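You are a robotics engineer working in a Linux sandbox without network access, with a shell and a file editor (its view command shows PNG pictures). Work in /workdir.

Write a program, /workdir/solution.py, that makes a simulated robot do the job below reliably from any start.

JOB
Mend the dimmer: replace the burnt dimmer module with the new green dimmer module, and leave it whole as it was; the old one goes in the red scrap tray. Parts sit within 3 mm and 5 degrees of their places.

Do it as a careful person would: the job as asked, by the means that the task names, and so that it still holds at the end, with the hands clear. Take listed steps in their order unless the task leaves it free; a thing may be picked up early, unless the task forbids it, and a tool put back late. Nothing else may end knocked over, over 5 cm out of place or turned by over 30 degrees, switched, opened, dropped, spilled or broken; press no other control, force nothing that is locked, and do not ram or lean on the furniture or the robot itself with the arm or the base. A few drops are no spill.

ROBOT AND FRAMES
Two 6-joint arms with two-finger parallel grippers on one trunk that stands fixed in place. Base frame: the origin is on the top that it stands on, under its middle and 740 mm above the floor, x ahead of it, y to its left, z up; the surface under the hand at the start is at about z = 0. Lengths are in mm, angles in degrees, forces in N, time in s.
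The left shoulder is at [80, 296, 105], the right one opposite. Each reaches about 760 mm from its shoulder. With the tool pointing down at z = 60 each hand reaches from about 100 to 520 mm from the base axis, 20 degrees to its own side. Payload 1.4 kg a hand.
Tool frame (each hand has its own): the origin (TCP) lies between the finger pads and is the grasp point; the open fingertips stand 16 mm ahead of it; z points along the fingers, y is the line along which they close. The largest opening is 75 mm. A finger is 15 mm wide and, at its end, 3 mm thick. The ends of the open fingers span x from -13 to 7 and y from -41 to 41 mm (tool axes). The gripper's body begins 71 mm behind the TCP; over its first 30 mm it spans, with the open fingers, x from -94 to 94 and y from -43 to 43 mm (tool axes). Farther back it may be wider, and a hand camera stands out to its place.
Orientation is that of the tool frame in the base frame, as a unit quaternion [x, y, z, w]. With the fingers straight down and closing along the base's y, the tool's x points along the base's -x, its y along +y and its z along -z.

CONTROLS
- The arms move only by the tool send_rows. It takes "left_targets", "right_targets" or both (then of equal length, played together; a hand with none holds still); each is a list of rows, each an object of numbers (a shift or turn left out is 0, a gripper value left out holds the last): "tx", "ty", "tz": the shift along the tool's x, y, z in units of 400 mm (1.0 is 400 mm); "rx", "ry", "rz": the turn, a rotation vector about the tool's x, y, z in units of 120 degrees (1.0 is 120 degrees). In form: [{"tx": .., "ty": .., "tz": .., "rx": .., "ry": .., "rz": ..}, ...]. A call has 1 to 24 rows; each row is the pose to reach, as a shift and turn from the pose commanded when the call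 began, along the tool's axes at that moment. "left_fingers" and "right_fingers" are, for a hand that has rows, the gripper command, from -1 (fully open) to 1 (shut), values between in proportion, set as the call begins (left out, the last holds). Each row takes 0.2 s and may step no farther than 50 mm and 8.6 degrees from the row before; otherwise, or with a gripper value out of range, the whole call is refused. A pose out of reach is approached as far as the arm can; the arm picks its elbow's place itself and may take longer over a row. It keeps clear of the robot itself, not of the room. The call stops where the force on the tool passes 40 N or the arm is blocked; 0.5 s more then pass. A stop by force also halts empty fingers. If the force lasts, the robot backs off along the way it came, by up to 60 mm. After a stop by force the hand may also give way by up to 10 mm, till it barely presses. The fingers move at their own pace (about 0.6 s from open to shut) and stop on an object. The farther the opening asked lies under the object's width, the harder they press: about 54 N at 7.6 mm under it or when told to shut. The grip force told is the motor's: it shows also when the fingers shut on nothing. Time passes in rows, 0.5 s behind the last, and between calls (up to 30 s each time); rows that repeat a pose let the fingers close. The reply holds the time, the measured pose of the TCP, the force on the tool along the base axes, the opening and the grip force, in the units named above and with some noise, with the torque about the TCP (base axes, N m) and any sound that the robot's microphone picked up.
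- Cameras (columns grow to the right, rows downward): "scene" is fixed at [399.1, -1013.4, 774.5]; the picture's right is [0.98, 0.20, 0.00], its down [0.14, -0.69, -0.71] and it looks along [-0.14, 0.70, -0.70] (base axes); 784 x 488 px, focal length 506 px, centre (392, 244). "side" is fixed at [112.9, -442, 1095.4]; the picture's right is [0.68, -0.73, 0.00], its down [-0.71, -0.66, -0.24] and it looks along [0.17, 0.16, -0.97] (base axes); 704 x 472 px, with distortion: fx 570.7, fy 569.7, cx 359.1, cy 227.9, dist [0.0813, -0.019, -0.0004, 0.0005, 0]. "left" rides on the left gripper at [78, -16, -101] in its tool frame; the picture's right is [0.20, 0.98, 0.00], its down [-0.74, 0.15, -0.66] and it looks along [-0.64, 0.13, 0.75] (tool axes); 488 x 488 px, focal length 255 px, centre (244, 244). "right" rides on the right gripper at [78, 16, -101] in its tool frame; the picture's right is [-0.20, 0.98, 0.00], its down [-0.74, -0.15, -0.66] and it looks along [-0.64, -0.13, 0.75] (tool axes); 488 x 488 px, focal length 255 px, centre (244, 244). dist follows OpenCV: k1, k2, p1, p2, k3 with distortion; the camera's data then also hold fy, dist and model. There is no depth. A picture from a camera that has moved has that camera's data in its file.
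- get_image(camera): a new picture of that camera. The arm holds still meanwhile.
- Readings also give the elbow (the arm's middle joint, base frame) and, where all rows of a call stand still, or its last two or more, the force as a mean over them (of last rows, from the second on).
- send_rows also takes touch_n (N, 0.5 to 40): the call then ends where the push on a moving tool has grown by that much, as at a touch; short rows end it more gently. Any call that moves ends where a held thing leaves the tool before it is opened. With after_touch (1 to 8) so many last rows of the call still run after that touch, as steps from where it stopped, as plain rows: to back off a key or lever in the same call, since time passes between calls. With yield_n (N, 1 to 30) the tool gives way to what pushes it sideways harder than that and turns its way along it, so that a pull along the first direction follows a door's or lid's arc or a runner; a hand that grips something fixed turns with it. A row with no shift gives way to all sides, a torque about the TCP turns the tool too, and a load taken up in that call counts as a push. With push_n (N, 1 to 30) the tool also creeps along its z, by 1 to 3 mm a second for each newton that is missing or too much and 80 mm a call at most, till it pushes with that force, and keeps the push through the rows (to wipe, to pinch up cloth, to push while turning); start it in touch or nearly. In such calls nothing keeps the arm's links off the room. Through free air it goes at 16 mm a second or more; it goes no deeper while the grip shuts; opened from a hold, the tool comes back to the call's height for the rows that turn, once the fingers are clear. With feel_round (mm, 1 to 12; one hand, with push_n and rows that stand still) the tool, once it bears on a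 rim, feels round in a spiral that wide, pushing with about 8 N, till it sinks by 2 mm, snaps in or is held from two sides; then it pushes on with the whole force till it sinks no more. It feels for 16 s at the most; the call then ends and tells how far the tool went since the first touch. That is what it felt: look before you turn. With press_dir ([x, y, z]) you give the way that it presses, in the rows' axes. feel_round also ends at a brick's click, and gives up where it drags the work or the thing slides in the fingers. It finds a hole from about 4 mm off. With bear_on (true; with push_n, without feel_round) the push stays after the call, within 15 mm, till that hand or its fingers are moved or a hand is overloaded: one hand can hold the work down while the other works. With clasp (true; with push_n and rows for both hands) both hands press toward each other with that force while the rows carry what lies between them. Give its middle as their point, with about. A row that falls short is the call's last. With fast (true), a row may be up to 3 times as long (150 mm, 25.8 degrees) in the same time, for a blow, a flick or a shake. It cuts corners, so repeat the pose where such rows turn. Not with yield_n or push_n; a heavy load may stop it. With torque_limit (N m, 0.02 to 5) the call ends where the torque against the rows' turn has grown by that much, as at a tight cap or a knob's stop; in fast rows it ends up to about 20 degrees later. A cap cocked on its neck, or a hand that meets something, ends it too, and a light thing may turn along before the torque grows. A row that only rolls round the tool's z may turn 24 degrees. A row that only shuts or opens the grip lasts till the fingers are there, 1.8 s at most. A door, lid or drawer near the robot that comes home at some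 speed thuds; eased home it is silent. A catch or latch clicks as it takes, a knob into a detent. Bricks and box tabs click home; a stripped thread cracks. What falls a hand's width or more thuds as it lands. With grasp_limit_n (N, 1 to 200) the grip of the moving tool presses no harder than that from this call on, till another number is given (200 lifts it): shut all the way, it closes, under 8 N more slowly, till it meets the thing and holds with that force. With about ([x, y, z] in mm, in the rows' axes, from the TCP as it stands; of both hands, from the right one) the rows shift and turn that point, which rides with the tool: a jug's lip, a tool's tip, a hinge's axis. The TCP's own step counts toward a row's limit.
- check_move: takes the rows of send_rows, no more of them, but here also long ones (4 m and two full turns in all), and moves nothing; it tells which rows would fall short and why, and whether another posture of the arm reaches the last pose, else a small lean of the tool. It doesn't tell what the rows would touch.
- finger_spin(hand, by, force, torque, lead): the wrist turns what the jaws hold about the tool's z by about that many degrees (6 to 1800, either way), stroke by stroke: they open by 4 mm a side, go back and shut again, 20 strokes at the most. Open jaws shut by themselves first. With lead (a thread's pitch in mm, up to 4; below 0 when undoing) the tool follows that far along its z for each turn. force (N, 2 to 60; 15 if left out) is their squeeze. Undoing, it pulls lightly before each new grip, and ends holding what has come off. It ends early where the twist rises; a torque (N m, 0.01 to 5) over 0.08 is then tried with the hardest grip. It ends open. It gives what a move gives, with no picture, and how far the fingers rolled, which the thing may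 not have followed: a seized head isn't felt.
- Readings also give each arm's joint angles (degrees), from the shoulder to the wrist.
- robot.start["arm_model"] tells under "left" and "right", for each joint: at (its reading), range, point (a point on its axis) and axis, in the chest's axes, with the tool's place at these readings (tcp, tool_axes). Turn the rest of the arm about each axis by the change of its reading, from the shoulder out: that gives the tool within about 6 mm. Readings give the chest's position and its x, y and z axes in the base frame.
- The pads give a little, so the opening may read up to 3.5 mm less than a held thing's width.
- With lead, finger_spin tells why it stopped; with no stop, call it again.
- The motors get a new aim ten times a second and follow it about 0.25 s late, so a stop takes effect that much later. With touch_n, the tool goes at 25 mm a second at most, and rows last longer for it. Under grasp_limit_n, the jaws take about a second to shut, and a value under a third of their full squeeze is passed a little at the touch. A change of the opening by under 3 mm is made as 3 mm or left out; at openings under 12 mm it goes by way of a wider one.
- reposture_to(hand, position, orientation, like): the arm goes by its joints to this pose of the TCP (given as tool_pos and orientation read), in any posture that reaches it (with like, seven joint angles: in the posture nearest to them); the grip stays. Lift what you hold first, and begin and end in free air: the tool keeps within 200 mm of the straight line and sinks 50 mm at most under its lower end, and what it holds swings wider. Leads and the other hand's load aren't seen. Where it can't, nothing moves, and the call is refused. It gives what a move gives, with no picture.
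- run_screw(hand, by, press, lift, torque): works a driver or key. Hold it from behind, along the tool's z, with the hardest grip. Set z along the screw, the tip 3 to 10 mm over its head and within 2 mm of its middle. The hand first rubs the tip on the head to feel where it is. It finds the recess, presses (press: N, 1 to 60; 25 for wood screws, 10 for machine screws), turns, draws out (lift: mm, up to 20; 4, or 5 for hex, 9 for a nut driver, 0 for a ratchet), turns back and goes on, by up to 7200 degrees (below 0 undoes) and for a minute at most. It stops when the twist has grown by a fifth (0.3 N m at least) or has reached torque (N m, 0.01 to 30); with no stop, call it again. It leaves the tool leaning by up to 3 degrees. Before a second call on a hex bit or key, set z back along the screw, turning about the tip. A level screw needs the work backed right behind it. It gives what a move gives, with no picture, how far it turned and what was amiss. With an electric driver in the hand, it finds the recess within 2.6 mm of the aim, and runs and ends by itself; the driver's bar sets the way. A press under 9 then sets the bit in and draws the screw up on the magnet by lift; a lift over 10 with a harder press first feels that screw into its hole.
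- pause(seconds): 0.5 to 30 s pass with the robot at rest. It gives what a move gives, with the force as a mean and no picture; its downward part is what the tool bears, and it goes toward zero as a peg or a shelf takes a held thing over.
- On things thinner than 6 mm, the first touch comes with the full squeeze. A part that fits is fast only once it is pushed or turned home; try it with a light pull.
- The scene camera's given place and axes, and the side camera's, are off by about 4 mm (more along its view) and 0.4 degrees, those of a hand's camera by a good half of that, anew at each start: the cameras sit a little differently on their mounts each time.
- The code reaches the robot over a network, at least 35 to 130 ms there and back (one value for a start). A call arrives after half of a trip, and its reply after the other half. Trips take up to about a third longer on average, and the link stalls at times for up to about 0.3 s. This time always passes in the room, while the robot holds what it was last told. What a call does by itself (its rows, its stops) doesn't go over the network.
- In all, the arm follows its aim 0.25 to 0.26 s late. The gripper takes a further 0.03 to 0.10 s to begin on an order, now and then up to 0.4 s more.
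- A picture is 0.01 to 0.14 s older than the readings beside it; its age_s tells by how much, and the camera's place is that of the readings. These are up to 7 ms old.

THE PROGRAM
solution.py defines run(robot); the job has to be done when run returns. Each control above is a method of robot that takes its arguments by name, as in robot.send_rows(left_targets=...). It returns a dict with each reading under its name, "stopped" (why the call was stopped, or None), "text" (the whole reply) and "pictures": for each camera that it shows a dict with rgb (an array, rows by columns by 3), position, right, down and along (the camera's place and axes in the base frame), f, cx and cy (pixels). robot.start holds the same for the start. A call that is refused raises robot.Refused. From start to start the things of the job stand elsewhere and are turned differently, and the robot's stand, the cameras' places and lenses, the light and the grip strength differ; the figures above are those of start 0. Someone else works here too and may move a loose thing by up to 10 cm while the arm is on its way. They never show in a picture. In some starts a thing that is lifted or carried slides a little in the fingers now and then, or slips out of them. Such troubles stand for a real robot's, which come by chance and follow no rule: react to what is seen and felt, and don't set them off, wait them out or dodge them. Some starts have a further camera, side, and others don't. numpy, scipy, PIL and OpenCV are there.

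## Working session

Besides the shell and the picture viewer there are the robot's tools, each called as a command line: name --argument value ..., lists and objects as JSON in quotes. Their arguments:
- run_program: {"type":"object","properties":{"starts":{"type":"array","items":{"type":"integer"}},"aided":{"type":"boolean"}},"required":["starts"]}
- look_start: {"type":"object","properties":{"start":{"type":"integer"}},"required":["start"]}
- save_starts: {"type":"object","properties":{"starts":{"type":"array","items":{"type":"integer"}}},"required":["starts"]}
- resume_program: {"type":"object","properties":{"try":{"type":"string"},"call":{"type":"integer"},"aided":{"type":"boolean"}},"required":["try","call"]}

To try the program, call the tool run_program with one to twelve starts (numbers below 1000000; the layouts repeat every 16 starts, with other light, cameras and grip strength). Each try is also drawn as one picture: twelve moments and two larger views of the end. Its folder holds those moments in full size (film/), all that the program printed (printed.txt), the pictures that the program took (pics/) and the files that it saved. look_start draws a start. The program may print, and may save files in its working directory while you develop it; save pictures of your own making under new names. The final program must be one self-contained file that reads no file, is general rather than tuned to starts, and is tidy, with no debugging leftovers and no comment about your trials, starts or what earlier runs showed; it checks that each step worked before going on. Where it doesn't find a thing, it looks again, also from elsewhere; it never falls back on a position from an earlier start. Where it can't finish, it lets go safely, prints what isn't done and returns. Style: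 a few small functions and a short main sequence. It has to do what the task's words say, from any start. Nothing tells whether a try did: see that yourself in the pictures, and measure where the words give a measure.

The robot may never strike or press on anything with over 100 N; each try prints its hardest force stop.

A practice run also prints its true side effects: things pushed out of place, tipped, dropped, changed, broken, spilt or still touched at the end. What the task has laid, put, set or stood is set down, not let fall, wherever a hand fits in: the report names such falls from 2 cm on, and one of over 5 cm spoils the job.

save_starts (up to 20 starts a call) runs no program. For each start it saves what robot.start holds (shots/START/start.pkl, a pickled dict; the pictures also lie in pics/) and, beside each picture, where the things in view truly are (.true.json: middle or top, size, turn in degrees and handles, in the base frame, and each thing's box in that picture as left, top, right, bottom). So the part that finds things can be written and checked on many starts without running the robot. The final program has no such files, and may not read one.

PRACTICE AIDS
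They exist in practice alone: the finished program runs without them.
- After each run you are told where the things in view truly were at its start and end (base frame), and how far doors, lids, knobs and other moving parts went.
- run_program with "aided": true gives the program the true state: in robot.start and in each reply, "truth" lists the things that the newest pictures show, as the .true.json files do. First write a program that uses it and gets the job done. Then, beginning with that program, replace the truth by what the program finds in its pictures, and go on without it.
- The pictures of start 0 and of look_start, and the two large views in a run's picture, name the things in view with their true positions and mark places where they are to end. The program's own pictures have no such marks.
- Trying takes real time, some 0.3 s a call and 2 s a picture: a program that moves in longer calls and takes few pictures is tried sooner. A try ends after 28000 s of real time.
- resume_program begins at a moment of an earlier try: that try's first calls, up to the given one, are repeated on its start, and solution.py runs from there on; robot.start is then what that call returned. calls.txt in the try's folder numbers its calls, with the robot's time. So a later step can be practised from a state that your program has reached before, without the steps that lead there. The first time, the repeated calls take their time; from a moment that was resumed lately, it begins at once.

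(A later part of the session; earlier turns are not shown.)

View /workdir/v/m.png

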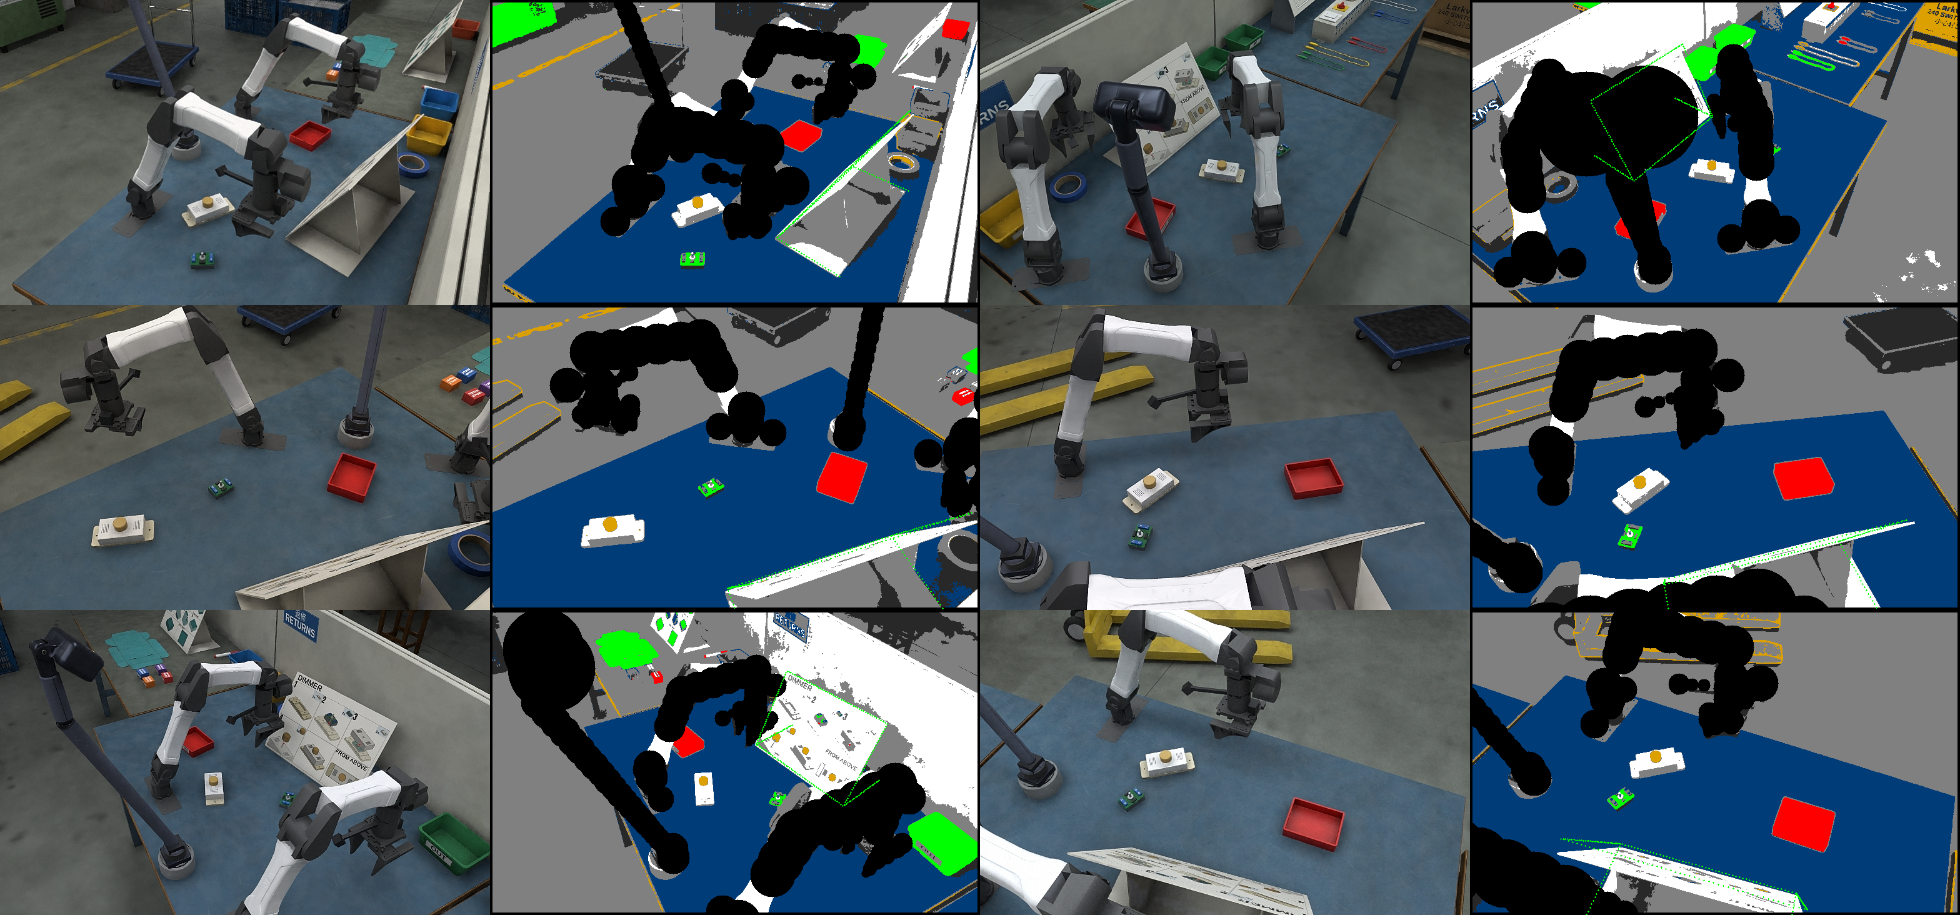

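```bash
cd /workdir && ./final.sh && wc -l solution.py && ls src && cat final.sh mk.sh && diff -r src old/src_076 && echo same
```

```text
198:        r, g, b = np.log(self.smooth + 4).transpose(2, 0, 1)
1384 solution.py
1384 solution.py
a_geom.py
b_arm.py
c_edges.py
e_parts.py
f_see.py
g_bench.py
h_job.py
#!/bin/bash
cd /workdir; cat src/a_geom.py src/c_edges.py src/e_parts.py src/f_see.py src/b_arm.py src/g_bench.py src/h_job.py | grep -v '^\s*log(' > solution.py
python -c "exec(open('/workdir/solution.py').read())"; grep -n 'log(' solution.py; wc -l solution.py
#!/bin/bash
cd /workdir; cat src/a_geom.py src/c_edges.py src/e_parts.py src/f_see.py src/b_arm.py src/g_bench.py src/h_job.py dev/log.py "$@" > solution.py; python -c "exec(open('/workdir/solution.py').read())"
same
```

```bash
cd /workdir && sed -n 1,480p solution.py
```

```text
"""Mend the dimmer: knob and cover off, burnt module to the tray, new module in, cover and knob on."""
import re
from contextlib import suppress
from itertools import islice, product

import cv2
import numpy as np
from numpy.linalg import inv, norm
from scipy.spatial.transform import Rotation


class Trouble(Exception):
    """A step did not work."""


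class Lost(Trouble):
    def __init__(self, thing, far=True):
        super().__init__(f"the {thing.name} {'is not to be seen' if far else 'does not lie as expected'}")
        self.thing, self.far = thing, far


# ---------------------------------------------------------------- poses (4 x 4, mm and degrees)

def pose(R, p):
    R, p = np.asarray(R, float), np.asarray(p, float)
    T = np.zeros(np.broadcast_shapes(R.shape[:-2], p.shape[:-1]) + (4, 4))
    T[..., :3, :3], T[..., :3, 3], T[..., 3, 3] = R, p, 1
    return T


def turn(axis, angle):
    angle, (i, j) = np.radians(angle), {'x': (1, 2), 'y': (2, 0), 'z': (0, 1)}[axis]
    T = np.tile(np.eye(4), np.shape(angle) + (1, 1))
    T[..., i, i], T[..., i, j], T[..., j, i], T[..., j, j] = np.cos(angle), -np.sin(angle), np.sin(angle), np.cos(angle)
    return T


def shift(x=0, y=0, z=0):
    return pose(np.eye(3), np.stack(np.broadcast_arrays(x, y, z), -1))


def flat(x, y, yaw, z=0):
    return shift(x, y, z) @ turn('z', yaw)


def apply(T, points):
    return points @ np.swapaxes(T[..., :3, :3], -1, -2) + T[..., None, :3, 3]


def twist(v):
    return pose(Rotation.from_rotvec(v[..., 3:], degrees=True).as_matrix(), v[..., :3])


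def untwist(T):
    return np.r_[T[:3, 3], Rotation.from_matrix(T[:3, :3]).as_rotvec(degrees=True)]


def heading(T):
    return np.degrees(np.arctan2(T[..., 1, 0], T[..., 0, 0]))


def level(T):
    return flat(T[0, 3], T[1, 3], heading(T))


DOWN, HALF = turn('y', 180), turn('z', 180)
PROBES = np.r_[np.zeros((1, 6)), np.eye(6) * 1e-3]


# ---------------------------------------------------------------- shapes: edges to be seen and convex solids

BOTH = (-1, 1)
BENCH, PALE, TAN, RED, GREEN, DARK, OTHER = range(1, 8)
LIGHTER, COOLER, WARMER, WHITER = np.array([[.5, .35, .15], [0, .2, .8], [1, 0, -.8], [1, 0, 0]])
YELLOWER, GREENER, BLUER, REDDER = np.array([[.7, .3, -1], [-.3, 1, -.7], [-.3, -.6, .9], [1, -.5, -.5]])


def line(a, b, out, tint):
    """Edge points as rows: place, way along, way out, the tint that is stronger inside, and a face (see outline)."""
    a, b = np.array(a, float), np.array(b, float)
    count = max(2, int(norm(b - a) / 2 + .37))
    places = a + ((np.arange(count) + .5) / count)[:, None] * (b - a)
    return np.c_[places, np.tile(np.r_[(b - a) / norm(b - a), out, tint, 0, 0, 0], (count, 1))]


def rect(a, b, z, tint, x=0, y=0, corner=1.5):
    long = [line((x + corner - a, y + s * b, z), (x + a - corner, y + s * b, z), (0, s, 0), tint) for s in BOTH]
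    short = [line((x + s * a, y + corner - b, z), (x + s * a, y + b - corner, z), (s, 0, 0), tint) for s in BOTH]
    return np.vstack(long + short)


def ring(r, z, tint, x=0, y=0):
    angle = np.linspace(0, 2 * np.pi, max(10, int(3 * r + .37)), endpoint=False)
    out = np.c_[np.cos(angle), np.sin(angle), 0 * angle]
    return np.c_[out * r + (x, y, z), np.cross((0, 0, 1), out), out, np.tile(np.r_[tint, 0, 0, 0], (len(out), 1))]


def outline(edges, face=(0, 0, 1)):
    """Edges that show only where their own side, or else the face with this normal, is turned away."""
    return np.c_[edges[:, :12], np.tile(face, (len(edges), 1))]


def block(a, b, low, high, x=0, y=0):
    """A solid as rows: a face's normal and its distance from the origin."""
    return np.c_[np.r_[np.eye(3), -np.eye(3)], [a + x, b + y, high, a - x, b - y, -low]]


def drum(r, low, high):
    angle = np.arange(16) * np.pi / 8
    sides = np.c_[np.cos(angle), np.sin(angle), 0 * angle, 0 * angle + .98 * r]
    return np.r_[sides, [[0, 0, 1, high], [0, 0, -1, -low]]]


class Shape:
    """The origin lies under its middle; size is half length, half width and height; marks are inner edges."""

    def __init__(self, size, colour, solids, rim=(), marks=(), hull=None):
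        self.size, self.colour, self.solids = np.array(size, float), colour, solids
        self.rim, self.marks = (np.vstack([np.zeros((0, 15)), *edges]) for edges in (rim, marks))
        self.hull = block(*size[:2], 0, size[2]) if hull is None else hull
        self.corners = np.array([(x, y, z) for x in BOTH for y in BOTH for z in (0, 1)]) * self.size

    def under(self, top, z):
        """This shape with another one seated on it at height z."""
        lifted = [solid + np.c_[0 * solid[:, :3], z * solid[:, 2]] for solid in top.solids]
        rim, marks = top.rim + z * np.eye(15)[2], top.marks + z * np.eye(15)[2]
        edges = ([self.rim, rim], [self.marks, marks]) if top.colour == self.colour else ([self.rim], [self.marks, rim, marks])
        return Shape(np.maximum(self.size, top.size + (0, 0, z)), self.colour, self.solids + lifted, *edges)

    def entry(self, eye, points):
        """How far on the way from the eye to each point the shape is met (1 at the point, inf if never)."""
        met = np.full(len(points), np.inf)
        for solid in self.solids:
            rate = (points - eye) @ solid[:, :3].T + 1e-9
            share = (solid[:, 3] - .3 - solid[:, :3] @ eye) / rate
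            near, far = np.where(rate < 0, share, 0).max(1), np.where(rate > 0, share, np.inf).min(1)
            met = np.minimum(met, np.where(near < far, near, np.inf))
        return met


FLOOR, EAR, RIM, KNOB_SEAT, SHAFT = 4, 8, 12, 34, 43
PLATE = Shape((73, 29.5, EAR), PALE, [block(73, 29.5, 0, 7.5)],
              [outline(rect(73, 29.5, 7.5, LIGHTER, corner=8)), rect(73, 29.5, .3, WARMER, corner=8)],
              [ring(2.1, 7.8, -LIGHTER, 63 * s) for s in BOTH])
BASE = Shape((73, 29.5, RIM), PALE, PLATE.solids + [block(49.8, 26.8, EAR, 11.5)], [PLATE.rim],
             [PLATE.marks, rect(29.3, 19.3, RIM, -LIGHTER), *(ring(3.8, RIM, -LIGHTER, 39 * s) for s in BOTH)])
BOARD = [block(29, 19, 0, 18.1), drum(7.45, 18, 23.6), drum(2.9, 23, 38.5),
         *(block(4.25, 12.85, 18, 23.8, 22 * s) for s in BOTH), *(block(7.8, 2.85, 18, 22, 0, 13.9 * s) for s in BOTH)]
POT = [outline(ring(7.45, 23.6, WHITER)), outline(ring(2.7, 38.7, WHITER))]
FITTINGS = [edges for s in BOTH for edges in (
    outline(rect(4.25, 12.85, 23.8, BLUER, 22 * s, 0, 1)), rect(4.25, 12.85, 18.1, BLUER, 22 * s, 0, 1),
    rect(7.8, 2.85, 18.1, -GREENER, 0, 13.9 * s, 1), *(ring(2.6, 24.2, WHITER, 22 * s, 7 * t) for t in BOTH))]
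STEM = [outline(line(R @ (3, 0, 25), R @ (3, 0, 38), R @ (.92, .38, 0), WHITER), R @ (.92, -.38, 0))
        for R in turn('z', range(0, 360, 45))[:, :3, :3]]
BODY = Shape((29, 19, 18), DARK, BOARD, [outline(rect(29, 19, 9 + 9 * s, -COOLER), (0, 0, s)) for s in BOTH]
             + [outline(line((29 * s, 19 * t, 1), (29 * s, 19 * t, 17), (s, 0, 0), -COOLER), (0, t, 0))
                for s, t in product(BOTH, BOTH)], POT + STEM)
OLD = Shape((29, 19, 39), DARK, BOARD, [outline(rect(29.1, 19.05, 18.1, -COOLER)), rect(29, 19, 1.6, -COOLER)], POT)
NEW = Shape((29, 19, 39), GREEN, BOARD, [outline(rect(29.1, 19.05, 18.1, GREENER)), rect(29.1, 19.05, 17, GREENER)],
            POT + FITTINGS + [rect(29, 19, 1.6, -COOLER)])
LID = Shape((52.5, 29.5, 25), PALE, [block(52.5, 29.5, 0, 23.9)], [outline(rect(52.5, 29.5, 23.9, LIGHTER))],
            [ring(4.2, 25, -LIGHTER), *(line((x * s, -13, 25), (x * s, 13, 25), (out * s, 0, 0), -LIGHTER)
                                        for s in BOTH for x, out in ((29.2, -1), (44.6, 1)))])
COVER = Shape(LID.size, PALE, LID.solids, [LID.rim, outline(rect(52.5, 29.5, 0, WARMER), (0, 0, -1))], [LID.marks])
KNOB = Shape((16, 16, 18), TAN, [drum(15.5, 0, 15)],
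             [outline(ring(15.7, 16, YELLOWER)), outline(ring(15.7, 0, YELLOWER), (0, 0, -1))], [ring(3.2, 0, -LIGHTER)])
COVERED = PLATE.under(LID, EAR)
WHOLE = COVERED.under(KNOB, KNOB_SEAT)
TRAY = Shape((65, 50, 30), RED, [block(65, 50, 0, 29)],
             [outline(rect(65, 50, 29, REDDER, corner=8)), rect(65, 50, 1, REDDER, corner=8)])
LEAFLET = Shape((210, 97, 265), PALE, [],
                [line((-210, y, z), (210, y, z), (0, .454 * s, .891 * s), LIGHTER) for y, z, s in ((-97, 0, -1), (37, 265, 1))]
                + [line((210 * s, -97, 0), (210 * s, y, z), (s, 0, 0), LIGHTER) for s in BOTH for y, z in ((37, 265), (97, 0))],
                hull=np.r_[block(210, 97, 0, 265), [[0, -.891, .454, 86], [0, .975, .221, 105]]])
FINGER = np.array([(7, 0, 16), (7, 2, 16), (8, 26, -60), (-70, 0, -60)], float)
FINGERS = Shape((0, 0, 0), DARK, [],
                [line(np.multiply(a, (1, s, 1)), np.multiply(b, (1, s, 1)), (0, out * s, 0), -COOLER) for s in BOTH
                 for a, b, out in (((-7.4, 36.45, 8), (-37.55, 38.25, -25), -1), ((7.55, 39.15, 13), (7.45, 42.2, -3), 1),
                                   ((7.7, 42.3, -10), (7.6, 54.85, -40), 1))])


# ---------------------------------------------------------------- finding shapes in pictures

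# The worth of an edge by what lies inside (rows) and outside it: not shown, bench, something else, the shape's colour.
PAIRS = np.array([[0, 0, 0, 0], [-.3, -.3, -.3, -.3], [0, .3, 0, -.1], [.2, 1, .5, .1]])


class Picture:
    """A picture with its camera's pose, each pixel's colour class, and a mask of what it shows clearly."""

    def __init__(self, data):
        self.data = data
        axes = Rotation.from_matrix(np.c_[data['right'], data['down'], data['along']])
        self.pose = pose(axes.as_matrix(), data['position'])
        self.smooth = cv2.GaussianBlur(data['rgb'].astype('f4'), (0, 0), .6)
        self.clear = np.zeros(self.smooth.shape[:2], 'u1')
        self.clear[4:-4, 4:-4] = 1
        r, g, b = np.log(self.smooth + 4).transpose(2, 0, 1)
        warm, green, light = r - b, g - (r + b) / 2, (r + g + b) / 3
        blue = (abs(warm + .42) < .25) & (abs(green - .05) < .08)
        light -= np.median(light[blue]) if blue.mean() > .05 else 4.4
        self.colour = np.select(
            [(green > .19) & (abs(warm + .3) < .55), (warm > .4) & (green < -.15), light < -.65, blue,
             (abs(warm - .65) < .3) & (green > .04), (abs(warm - .05) < .25) & (light > .3)],
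            [GREEN, RED, DARK, BENCH, TAN, PALE], OTHER).astype('u1')

    def project(self, T, points):
        """The pixels of points that are carried by pose T."""
        points = apply(inv(self.pose) @ T, points)
        xy = points[..., :2] / points[..., 2:].clip(1)
        if 'dist' in self.data:
            r2 = (xy ** 2).sum(-1, keepdims=True).clip(0, 1.5)
            xy = xy * (1 + self.data['dist'][0] * r2 + self.data['dist'][1] * r2 ** 2)
        return xy * (self.data['f'], self.data.get('fy', self.data['f'])) + (self.data['cx'] - .5, self.data['cy'] - .5)

    def pixels(self, T, points):
        at = (self.project(T, points) + .5).clip(0, np.array(self.clear.shape[::-1]) - 1).astype(int)
        return at[..., 1], at[..., 0]

    def classes(self, T, points):
        """The colour class at each point; 0 where the picture doesn't show it."""
        return (self.colour * self.clear)[self.pixels(T, points)]

    def hide(self, T, points):
        """Leave out the outline of these points."""
        hull = cv2.convexHull(np.int32(self.project(T, points).clip(-2000, 2000)))
        cv2.fillPoly(self.clear, [hull], 0)
        cv2.polylines(self.clear, [hull], True, 0, 5)

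    def hide_balls(self, centres, radii):
        depths = apply(inv(self.pose), centres)[:, 2]
        for at, depth, r in zip(self.project(np.eye(4), centres), depths, radii):
            if depth > r and abs(at).max() < 1200:
                cv2.circle(self.clear, np.int32(at).tolist(), int(self.data['f'] * (r + 6) / depth), 0, -1)


def likeness(picture, shape, poses, edges, margin):
    """How well these edges part the shape's colour from the bench, at each pose."""
    kind = np.full(8, 2)
    kind[shape.colour], kind[BENCH], kind[0] = 3, 1, 0
    inside, outside = (kind[picture.classes(poses, edges[:, :3] + s * margin * edges[:, 6:9])] for s in BOTH)
    score = PAIRS[inside, outside].mean(-1)
    if shape is LEAFLET:    # it faces the robot
        score *= (poses[..., :3, 1] * poses[..., :3, 3]).sum(-1) > 0
    if shape.colour != PALE:
        score -= (picture.classes(poses, edges[:12, :3] + 2 * shape.size[1] * edges[:12, 6:9]) == shape.colour).mean(-1)
    return score


def search(pictures, shape, middle, span, height=0):
    """Where, within span of the middle, the shape lies on the bench by its colour, and how well it matches."""
    rng, step = np.random.default_rng(0), .4 * shape.size[1]
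    count = min(int(12 * span[0] * span[1] * shape.size[0] / step ** 3), 150000)
    tries = rng.uniform(-1, 1, (count, 4)) * (*span, 180, 0) + (*middle[:2], 0, 0)
    for scale, kept in ((1, 200), (.7, 100), (.5, 50), (.35, 25), (.25, 12), (.18, 8), (.12, 5), (.12, 1)):
        edges, margin = rng.permutation(shape.rim)[:int(30 / scale)], max(scale * step, 3)
        scores = np.hstack([norm([likeness(picture, shape, flat(*some.T), edges, margin).clip(0) for picture in pictures], axis=0)
                            for some in np.array_split(tries, len(tries) // 4000 + 1)])
        best = tries[np.argsort(-scores)[:kept]]
        near = best.repeat(15, 0) + rng.normal(size=(15 * len(best), 4)) * (.6 * step, .6 * step, 12, height) * scale
        tries = np.vstack([best + (0, 0, yaw, 0) for yaw in (0, 90, 180)] + [near])
    return flat(*best[0]), scores.max()


def find_edges(picture, edges, T, reach):
    """For each edge point: the nearest such edge in the picture, its normal there, and a weight."""
    at, along, out = (picture.project(T, edges[:, :3] + d) for d in (0, .1 * edges[:, 3:6], .1 * edges[:, 6:9]))
    normal = (along - at)[:, ::-1] * (-1, 1)
    normal *= (np.where((normal * (out - at)).sum(1) < 0, -1, 1) / norm(normal, axis=1))[:, None]
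    steps = np.arange(-reach - 1, reach + 1.1, .5)
    grid = (at[:, None] + steps[:, None] * normal[:, None]).astype('f4')
    across = cv2.remap(picture.smooth, grid, None, cv2.INTER_CUBIC, borderMode=cv2.BORDER_REPLICATE)
    tint = (across * edges[:, None, 9:12]).sum(2)
    drop, steps = tint[:, :-4] - tint[:, 4:], steps[3:-3]
    a, b, c = drop[:, :-2], drop[:, 1:-1], drop[:, 2:]
    peaks = (b >= a) * (b > c) * b.clip(0)
    best = np.arange(len(at)), (peaks * np.exp(-.5 * (steps / reach) ** 2)).argmax(1)
    offset = steps[best[1]] + .25 * (a - c)[best] / np.minimum((a - 2 * b + c)[best], -1e-6)
    weight = (peaks[best] / 20).clip(0, 1) * (peaks[best] > 5)
    return at + normal * offset.clip(-reach, reach)[:, None], normal, weight


def edges_in_view(picture, shape, T):
    edges, eye = np.r_[shape.rim, shape.marks], (inv(T) @ picture.pose)[:3, 3]
    facing = np.all([((eye - edges[:, :3]) * normal).sum(1) > 0 for normal in (edges[:, 6:9], edges[:, 12:])], 0)
    return edges[(picture.classes(T, edges[:, :3]) > 0) & ~facing & (shape.entry(eye, edges[:, :3]) > 1)]


def fit(picture, shape, guess, reaches=(8, 6, 4, 3, 2, 2), doubt=(10, 10, 10, 3, 3, 3)):
    """The shape's pose near the guess by its edges, and the share of them that the picture bears out."""
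    T, prior = guess, np.diag(1 / np.array(doubt, float) ** 2)
    probes = twist(PROBES)
    for reach in reaches:
        seen = edges_in_view(picture, shape, T)
        if len(seen) < 15:
            return guess, 0
        found, normal, weight = find_edges(picture, seen, T, reach)
        for narrow in (3, 6, 9, 12):
            miss = ((picture.project(T @ probes, seen[:, :3]) - found) * normal).sum(-1)
            slope, miss = (miss[1:] - miss[0]) / 1e-3, miss[0]
            trust = weight / (1 + (miss / max(.4, reach / narrow)) ** 2) ** 2
            pull = slope @ (trust * miss) + prior @ untwist(inv(guess) @ T)
            T = T @ twist(-np.linalg.solve((slope * trust) @ slope.T + prior, pull))
    return T, np.sum((weight > 0) & (abs(miss) < 1)) / max(len(seen), min(40, len(shape.rim) / 3))


def best_of(fits):
    return max(fits, key=lambda result: result[1])


def best_fit(picture, shape, guess, **options):
    """The best of the fits from the guess and from round about it."""
    best = guess, 0
    for nudge in [(0, 0, 0)] + [4 * k * s * axis for k in (1, 2) for axis in np.eye(3) for s in BOTH]:
        best = best_of([best, fit(picture, shape, guess @ shift(*nudge), **options)])
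        if best[1] > .88:
            break
    return best


def mistaken(picture, shape, T):
    """Whether the green module is taken for the burnt one, or the knob's bored side for its top."""
    if shape is KNOB and (inv(T) @ picture.pose)[2, 3] > 40:
        return np.mean(picture.classes(T, ring(1.5, 17, WHITER)[:, :3]) == DARK) > .3
    return shape is OLD and np.mean(picture.classes(T, NEW.marks[:, :3]) == GREEN) > .05


def contrast(picture, shape, poses, edges, margin):
    """How clearly the picture shows the shape's outline, at each pose."""
    view = (inv(poses) @ picture.pose)[:, None, :3, 3] - edges[:, :3]
    outer = ((view * edges[:, 6:9]).sum(-1) > 0) != ((view * edges[:, 12:]).sum(-1) > 0)
    inside, outside = (picture.pixels(poses, edges[:, :3] + s * margin * (edges[:, 6:9] + edges[:, 12:])) for s in BOTH)
    drop = ((picture.smooth[inside] - picture.smooth[outside]) * edges[:, 9:12]).sum(-1) / 25
    alien = np.isin(picture.colour[inside], list({PALE, TAN, RED} - {shape.colour}))
    return (drop.clip(-1, 1) * picture.clear[outside] * picture.clear[inside] * ~alien * outer).sum(1) / outer.sum(1).clip(1)


def any_way_up(pictures, shape, near):
    """Likely poses of a shape that has tumbled near this pose."""
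    rng, foot = np.random.default_rng(0), shift(z=-shape.size[2] / 2)
    tries = pose(Rotation.random(40000, rng).as_matrix(), rng.uniform((-90, -90, 8), (90, 90, 35), (40000, 3)) + (*near[:2, 3], 0))
    for scale, kept in ((1, 400), (.8, 200), (.6, 100), (.5, 60), (.4, 40), (.3, 30), (.2, 20), (.15, 10), (.15, 1)):
        edges = rng.permutation(shape.rim)[:int(40 / scale)]
        scores = np.mean([contrast(picture, shape, tries @ foot, edges, 5 * scale) for picture in pictures], 0)
        best = tries[np.argsort(-scores)[:kept]]
        tries = np.r_[best, best.repeat(25, 0) @ twist(rng.normal(size=(25 * kept, 6)) * (4, 4, 4, 14, 14, 14) * scale)]
    middles = best[0], shift(z=best[0, 2, 3]) @ level(best[0])
    return [near] + [middle @ turn('x', angle) @ foot for middle in middles for angle in (0, 180)]


def askew(pictures, shape, near):
    """Likely poses of a shape that leans on something near this pose."""
    nudges = np.random.default_rng(0).normal(size=(500, 6)) * (18, 18, 8, 20, 10, 12) + (0, 0, 12, 0, 0, 0)
    return [best_of(fit(picture, shape, guess, (16, 12, 8, 6, 4, 3, 2, 2), (15, 15, 15, 10, 10, 10))
                    for guess in level(near) @ twist(nudges))[0] for picture in pictures]


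def likeliest(pictures, shape, guesses):
    """The pose near one of the guesses that all pictures bear out best, and the share of its edges that they do."""
    fits = [[best_fit(picture, shape, guess) for picture in pictures] for guess in guesses]
    fits = max(fits, key=lambda results: sum(share + .04 * T[2, 2] - mistaken(picture, shape, T)
                                             for (T, share), picture in zip(results, pictures)))
    return best_of(fits)[0], np.median([share for _, share in fits])


# ---------------------------------------------------------------- the arms

UPPER, FORE, WRIST, BEND = 264, 252.25, 74, 13.76
REACH = np.array([44, 0, 166.3])
LIMITS = np.array([[-150, 150], [-88, 118], [15, 175], [-88, 88], [-88, 88], [-118, 118]])
STIFFNESS = np.array([80, 80, 80, 10, 10, 10.])    # N m a radian
STICTION = np.array([.22, .75, .7, .65, .72, .45])    # degrees by which a turning joint trails its aim
LAG = 148    # mm; much farther behind its aim, the arm counts as blocked
BIAS_DOUBT, SIGHT_DOUBT = np.diag([1.5, 1.5, 0, 3, 2, 2.5]) ** 2, np.diag([9, 9, 6, 1.2, 1.2, 4]) ** 2
TIP = shift(z=16)


def links(side, q):
    """Shoulder, elbow, wrist joint and wrist centre, and the tool's pose, at joint angles q."""
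    swing, lift, bend, pitch, sway, roll = np.moveaxis(np.asarray(q, float), -1, 0)
    slopes = np.radians([lift, lift + bend - BEND, lift + bend + pitch])
    out = np.r_[[0 * swing], (np.sin(slopes).T * [UPPER, FORE, WRIST]).T].cumsum(0) + 20
    up = np.r_[[0 * swing], (np.cos(slopes).T * [UPPER, FORE, WRIST]).T].cumsum(0) + 105
    joints = np.stack([60 + out * np.cos(np.radians(swing)), 300 * side + out * np.sin(np.radians(swing)), up], -1)
    R = (turn('z', swing) @ turn('y', lift + bend + pitch) @ turn('x', -sway) @ turn('z', roll))[..., :3, :3]
    return joints, pose(R, joints[3] + R @ REACH)


def fk(side, q):
    return links(side, q)[1]


def ik(side, T):
    """Joint angles for tool poses; out of reach, the elbow reads as straight."""
    x, y, z = np.moveaxis(T[..., :3, 3] - T[..., :3, :3] @ REACH - (60, 300 * side, 105), -1, 0)
    swing = np.degrees(np.arctan2(y, x))
    R = turn('z', -swing) @ T
    pitch = np.arctan2(R[..., 0, 2], R[..., 2, 2]) % (2 * np.pi)
    out, up = np.hypot(x, y) - 20 - WRIST * np.sin(pitch), z - WRIST * np.cos(pitch)
    bend = np.arccos(np.clip((out ** 2 + up ** 2 - UPPER ** 2 - FORE ** 2) / (2 * UPPER * FORE), -1, 1))
    lift = np.arctan2(out, up) - np.arctan2(FORE * np.sin(bend), UPPER + FORE * np.cos(bend))
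    sway, roll = np.arcsin(R[..., 1, 2].clip(-1, 1)), np.arctan2(R[..., 1, 0], R[..., 1, 1])
    return np.stack([swing, *np.degrees([lift, bend, pitch - lift - bend, sway, roll])], -1) + [0, 0, BEND, -BEND, 0, 0]


def slack(q):
    """Degrees left to the nearest joint limit."""
    return np.minimum(q - LIMITS[:, 0], LIMITS[:, 1] - q).min(-1)


def hand_balls(side, opening):
    """The gripper and its camera as balls (x, y, z, radius) in the tool's frame, the fingers first."""
    finger = [(-3, 1, 11, 6), (-8, 2, -5, 11), (-8, 5, -25, 13), (-28, 5, -25, 13),
              (-8, 10, -50, 17), (-38, 10, -50, 17), (-70, 10, -55, 17)]
    half = [(x, y + opening / 2, z, r) for x, y, z, r in finger]
    half += [(x, max(28, opening / 2 + 14), -78, 20) for x in (-12, -44, -76)]
    return np.array([(x, y * s, z, r) for x, y, z, r in half for s in (-1, 1)] + [(-44, 0, z, 34) for z in (-90, -125, -160)]
                    + [(84, -16 * side, -106, 20), (50, -11 * side, -112, 10), (20, -7 * side, -118, 10)])


class Arm:
    """q holds the joint angles as they are read; the true ones are taken to be greater by bias."""

    def __init__(self, robot, name):
        self.robot, self.name, self.side = robot, name, 1 if name == 'left' else -1
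        self.load, self.held, self.heard, self.skew, self.other = None, np.eye(4), '', np.eye(4), None
        self.bias, self.doubt = np.zeros(6), BIAS_DOUBT
        self.read(robot.start)
        picture = Picture(robot.start['pictures'][name])
        self.told = self.mount = inv(self.pose) @ picture.pose
        self.calibrated = .5
        self.own(picture)
        self.anchor()

    @property
    def pose(self):
        return self.fk(self.q)

    def fk(self, q):
        return fk(self.side, q + self.bias)

    def ik(self, T):
        return ik(self.side, T) - self.bias

    def halted(self):
        """After a stop, the commanded pose is only roughly the one that is read."""
        self.aim, self.goal, self.drag, self.adrift = fk(self.side, self.q), self.q, np.zeros(6), True

    def anchor(self):
        """Make the pose that the tool has the commanded one."""
        self.halted()
        with suppress(self.robot.Refused):
            self.read(self.robot.reposture_to(hand=self.name, position=self.aim[:3, 3].tolist(), like=self.joints,
                                              orientation=Rotation.from_matrix(self.aim[:3, :3]).as_quat().tolist()))
        self.adrift = False

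    def read(self, reply):
        tool = pose(Rotation.from_quat(reply[self.name + '_orientation']).as_matrix(), reply[self.name + '_tool_pos'])
        self.q, self.width = ik(self.side, tool), reply[self.name + '_gripper_width']
        self.force, self.joints = np.array(reply[self.name + '_force']), list(reply[self.name + '_joint angles'])
        self.heard += ''.join(line for line in reply['text'].split('\n') if line.startswith('heard'))

    def balls(self, q, opening):
        """Centres and radii of balls that fill the hand, its load and the limbs, at joint angles q."""
        (shoulder, elbow, wrist, centre), tool = links(self.side, q + self.bias)
        hand = hand_balls(self.side, opening)
        if self.load:
            points = apply(self.held, np.r_[self.load.shape.corners[::2], self.load.shape.rim[::20, :3]])
            hand = np.r_[hand, np.c_[points, np.zeros(len(points))]]
        limbs = [shoulder + (elbow - shoulder) * t for t in np.linspace(.55, 1, 4)]
        limbs += [elbow + (wrist - elbow) * t for t in np.linspace(.2, 1, 5)]
        limbs += [centre - 72 * (turn('z', q[..., 0]) @ turn('y', q[..., 1:4].sum(-1)))[..., :3, 0]]
        centres = np.concatenate([apply(tool, hand[:, :3]), np.stack(limbs, -2)], -2)
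        return apply(self.skew, centres), np.r_[hand[:, 3], [42] * 9, 35]

    def send(self, rows, **options):
        """Command these joint angles, one set a row; a stray row that falls short is passed over."""
        meant, passes = (self.goal, self.drag), 2
        while rows:
            way = fk(self.side, rows[:24])
```

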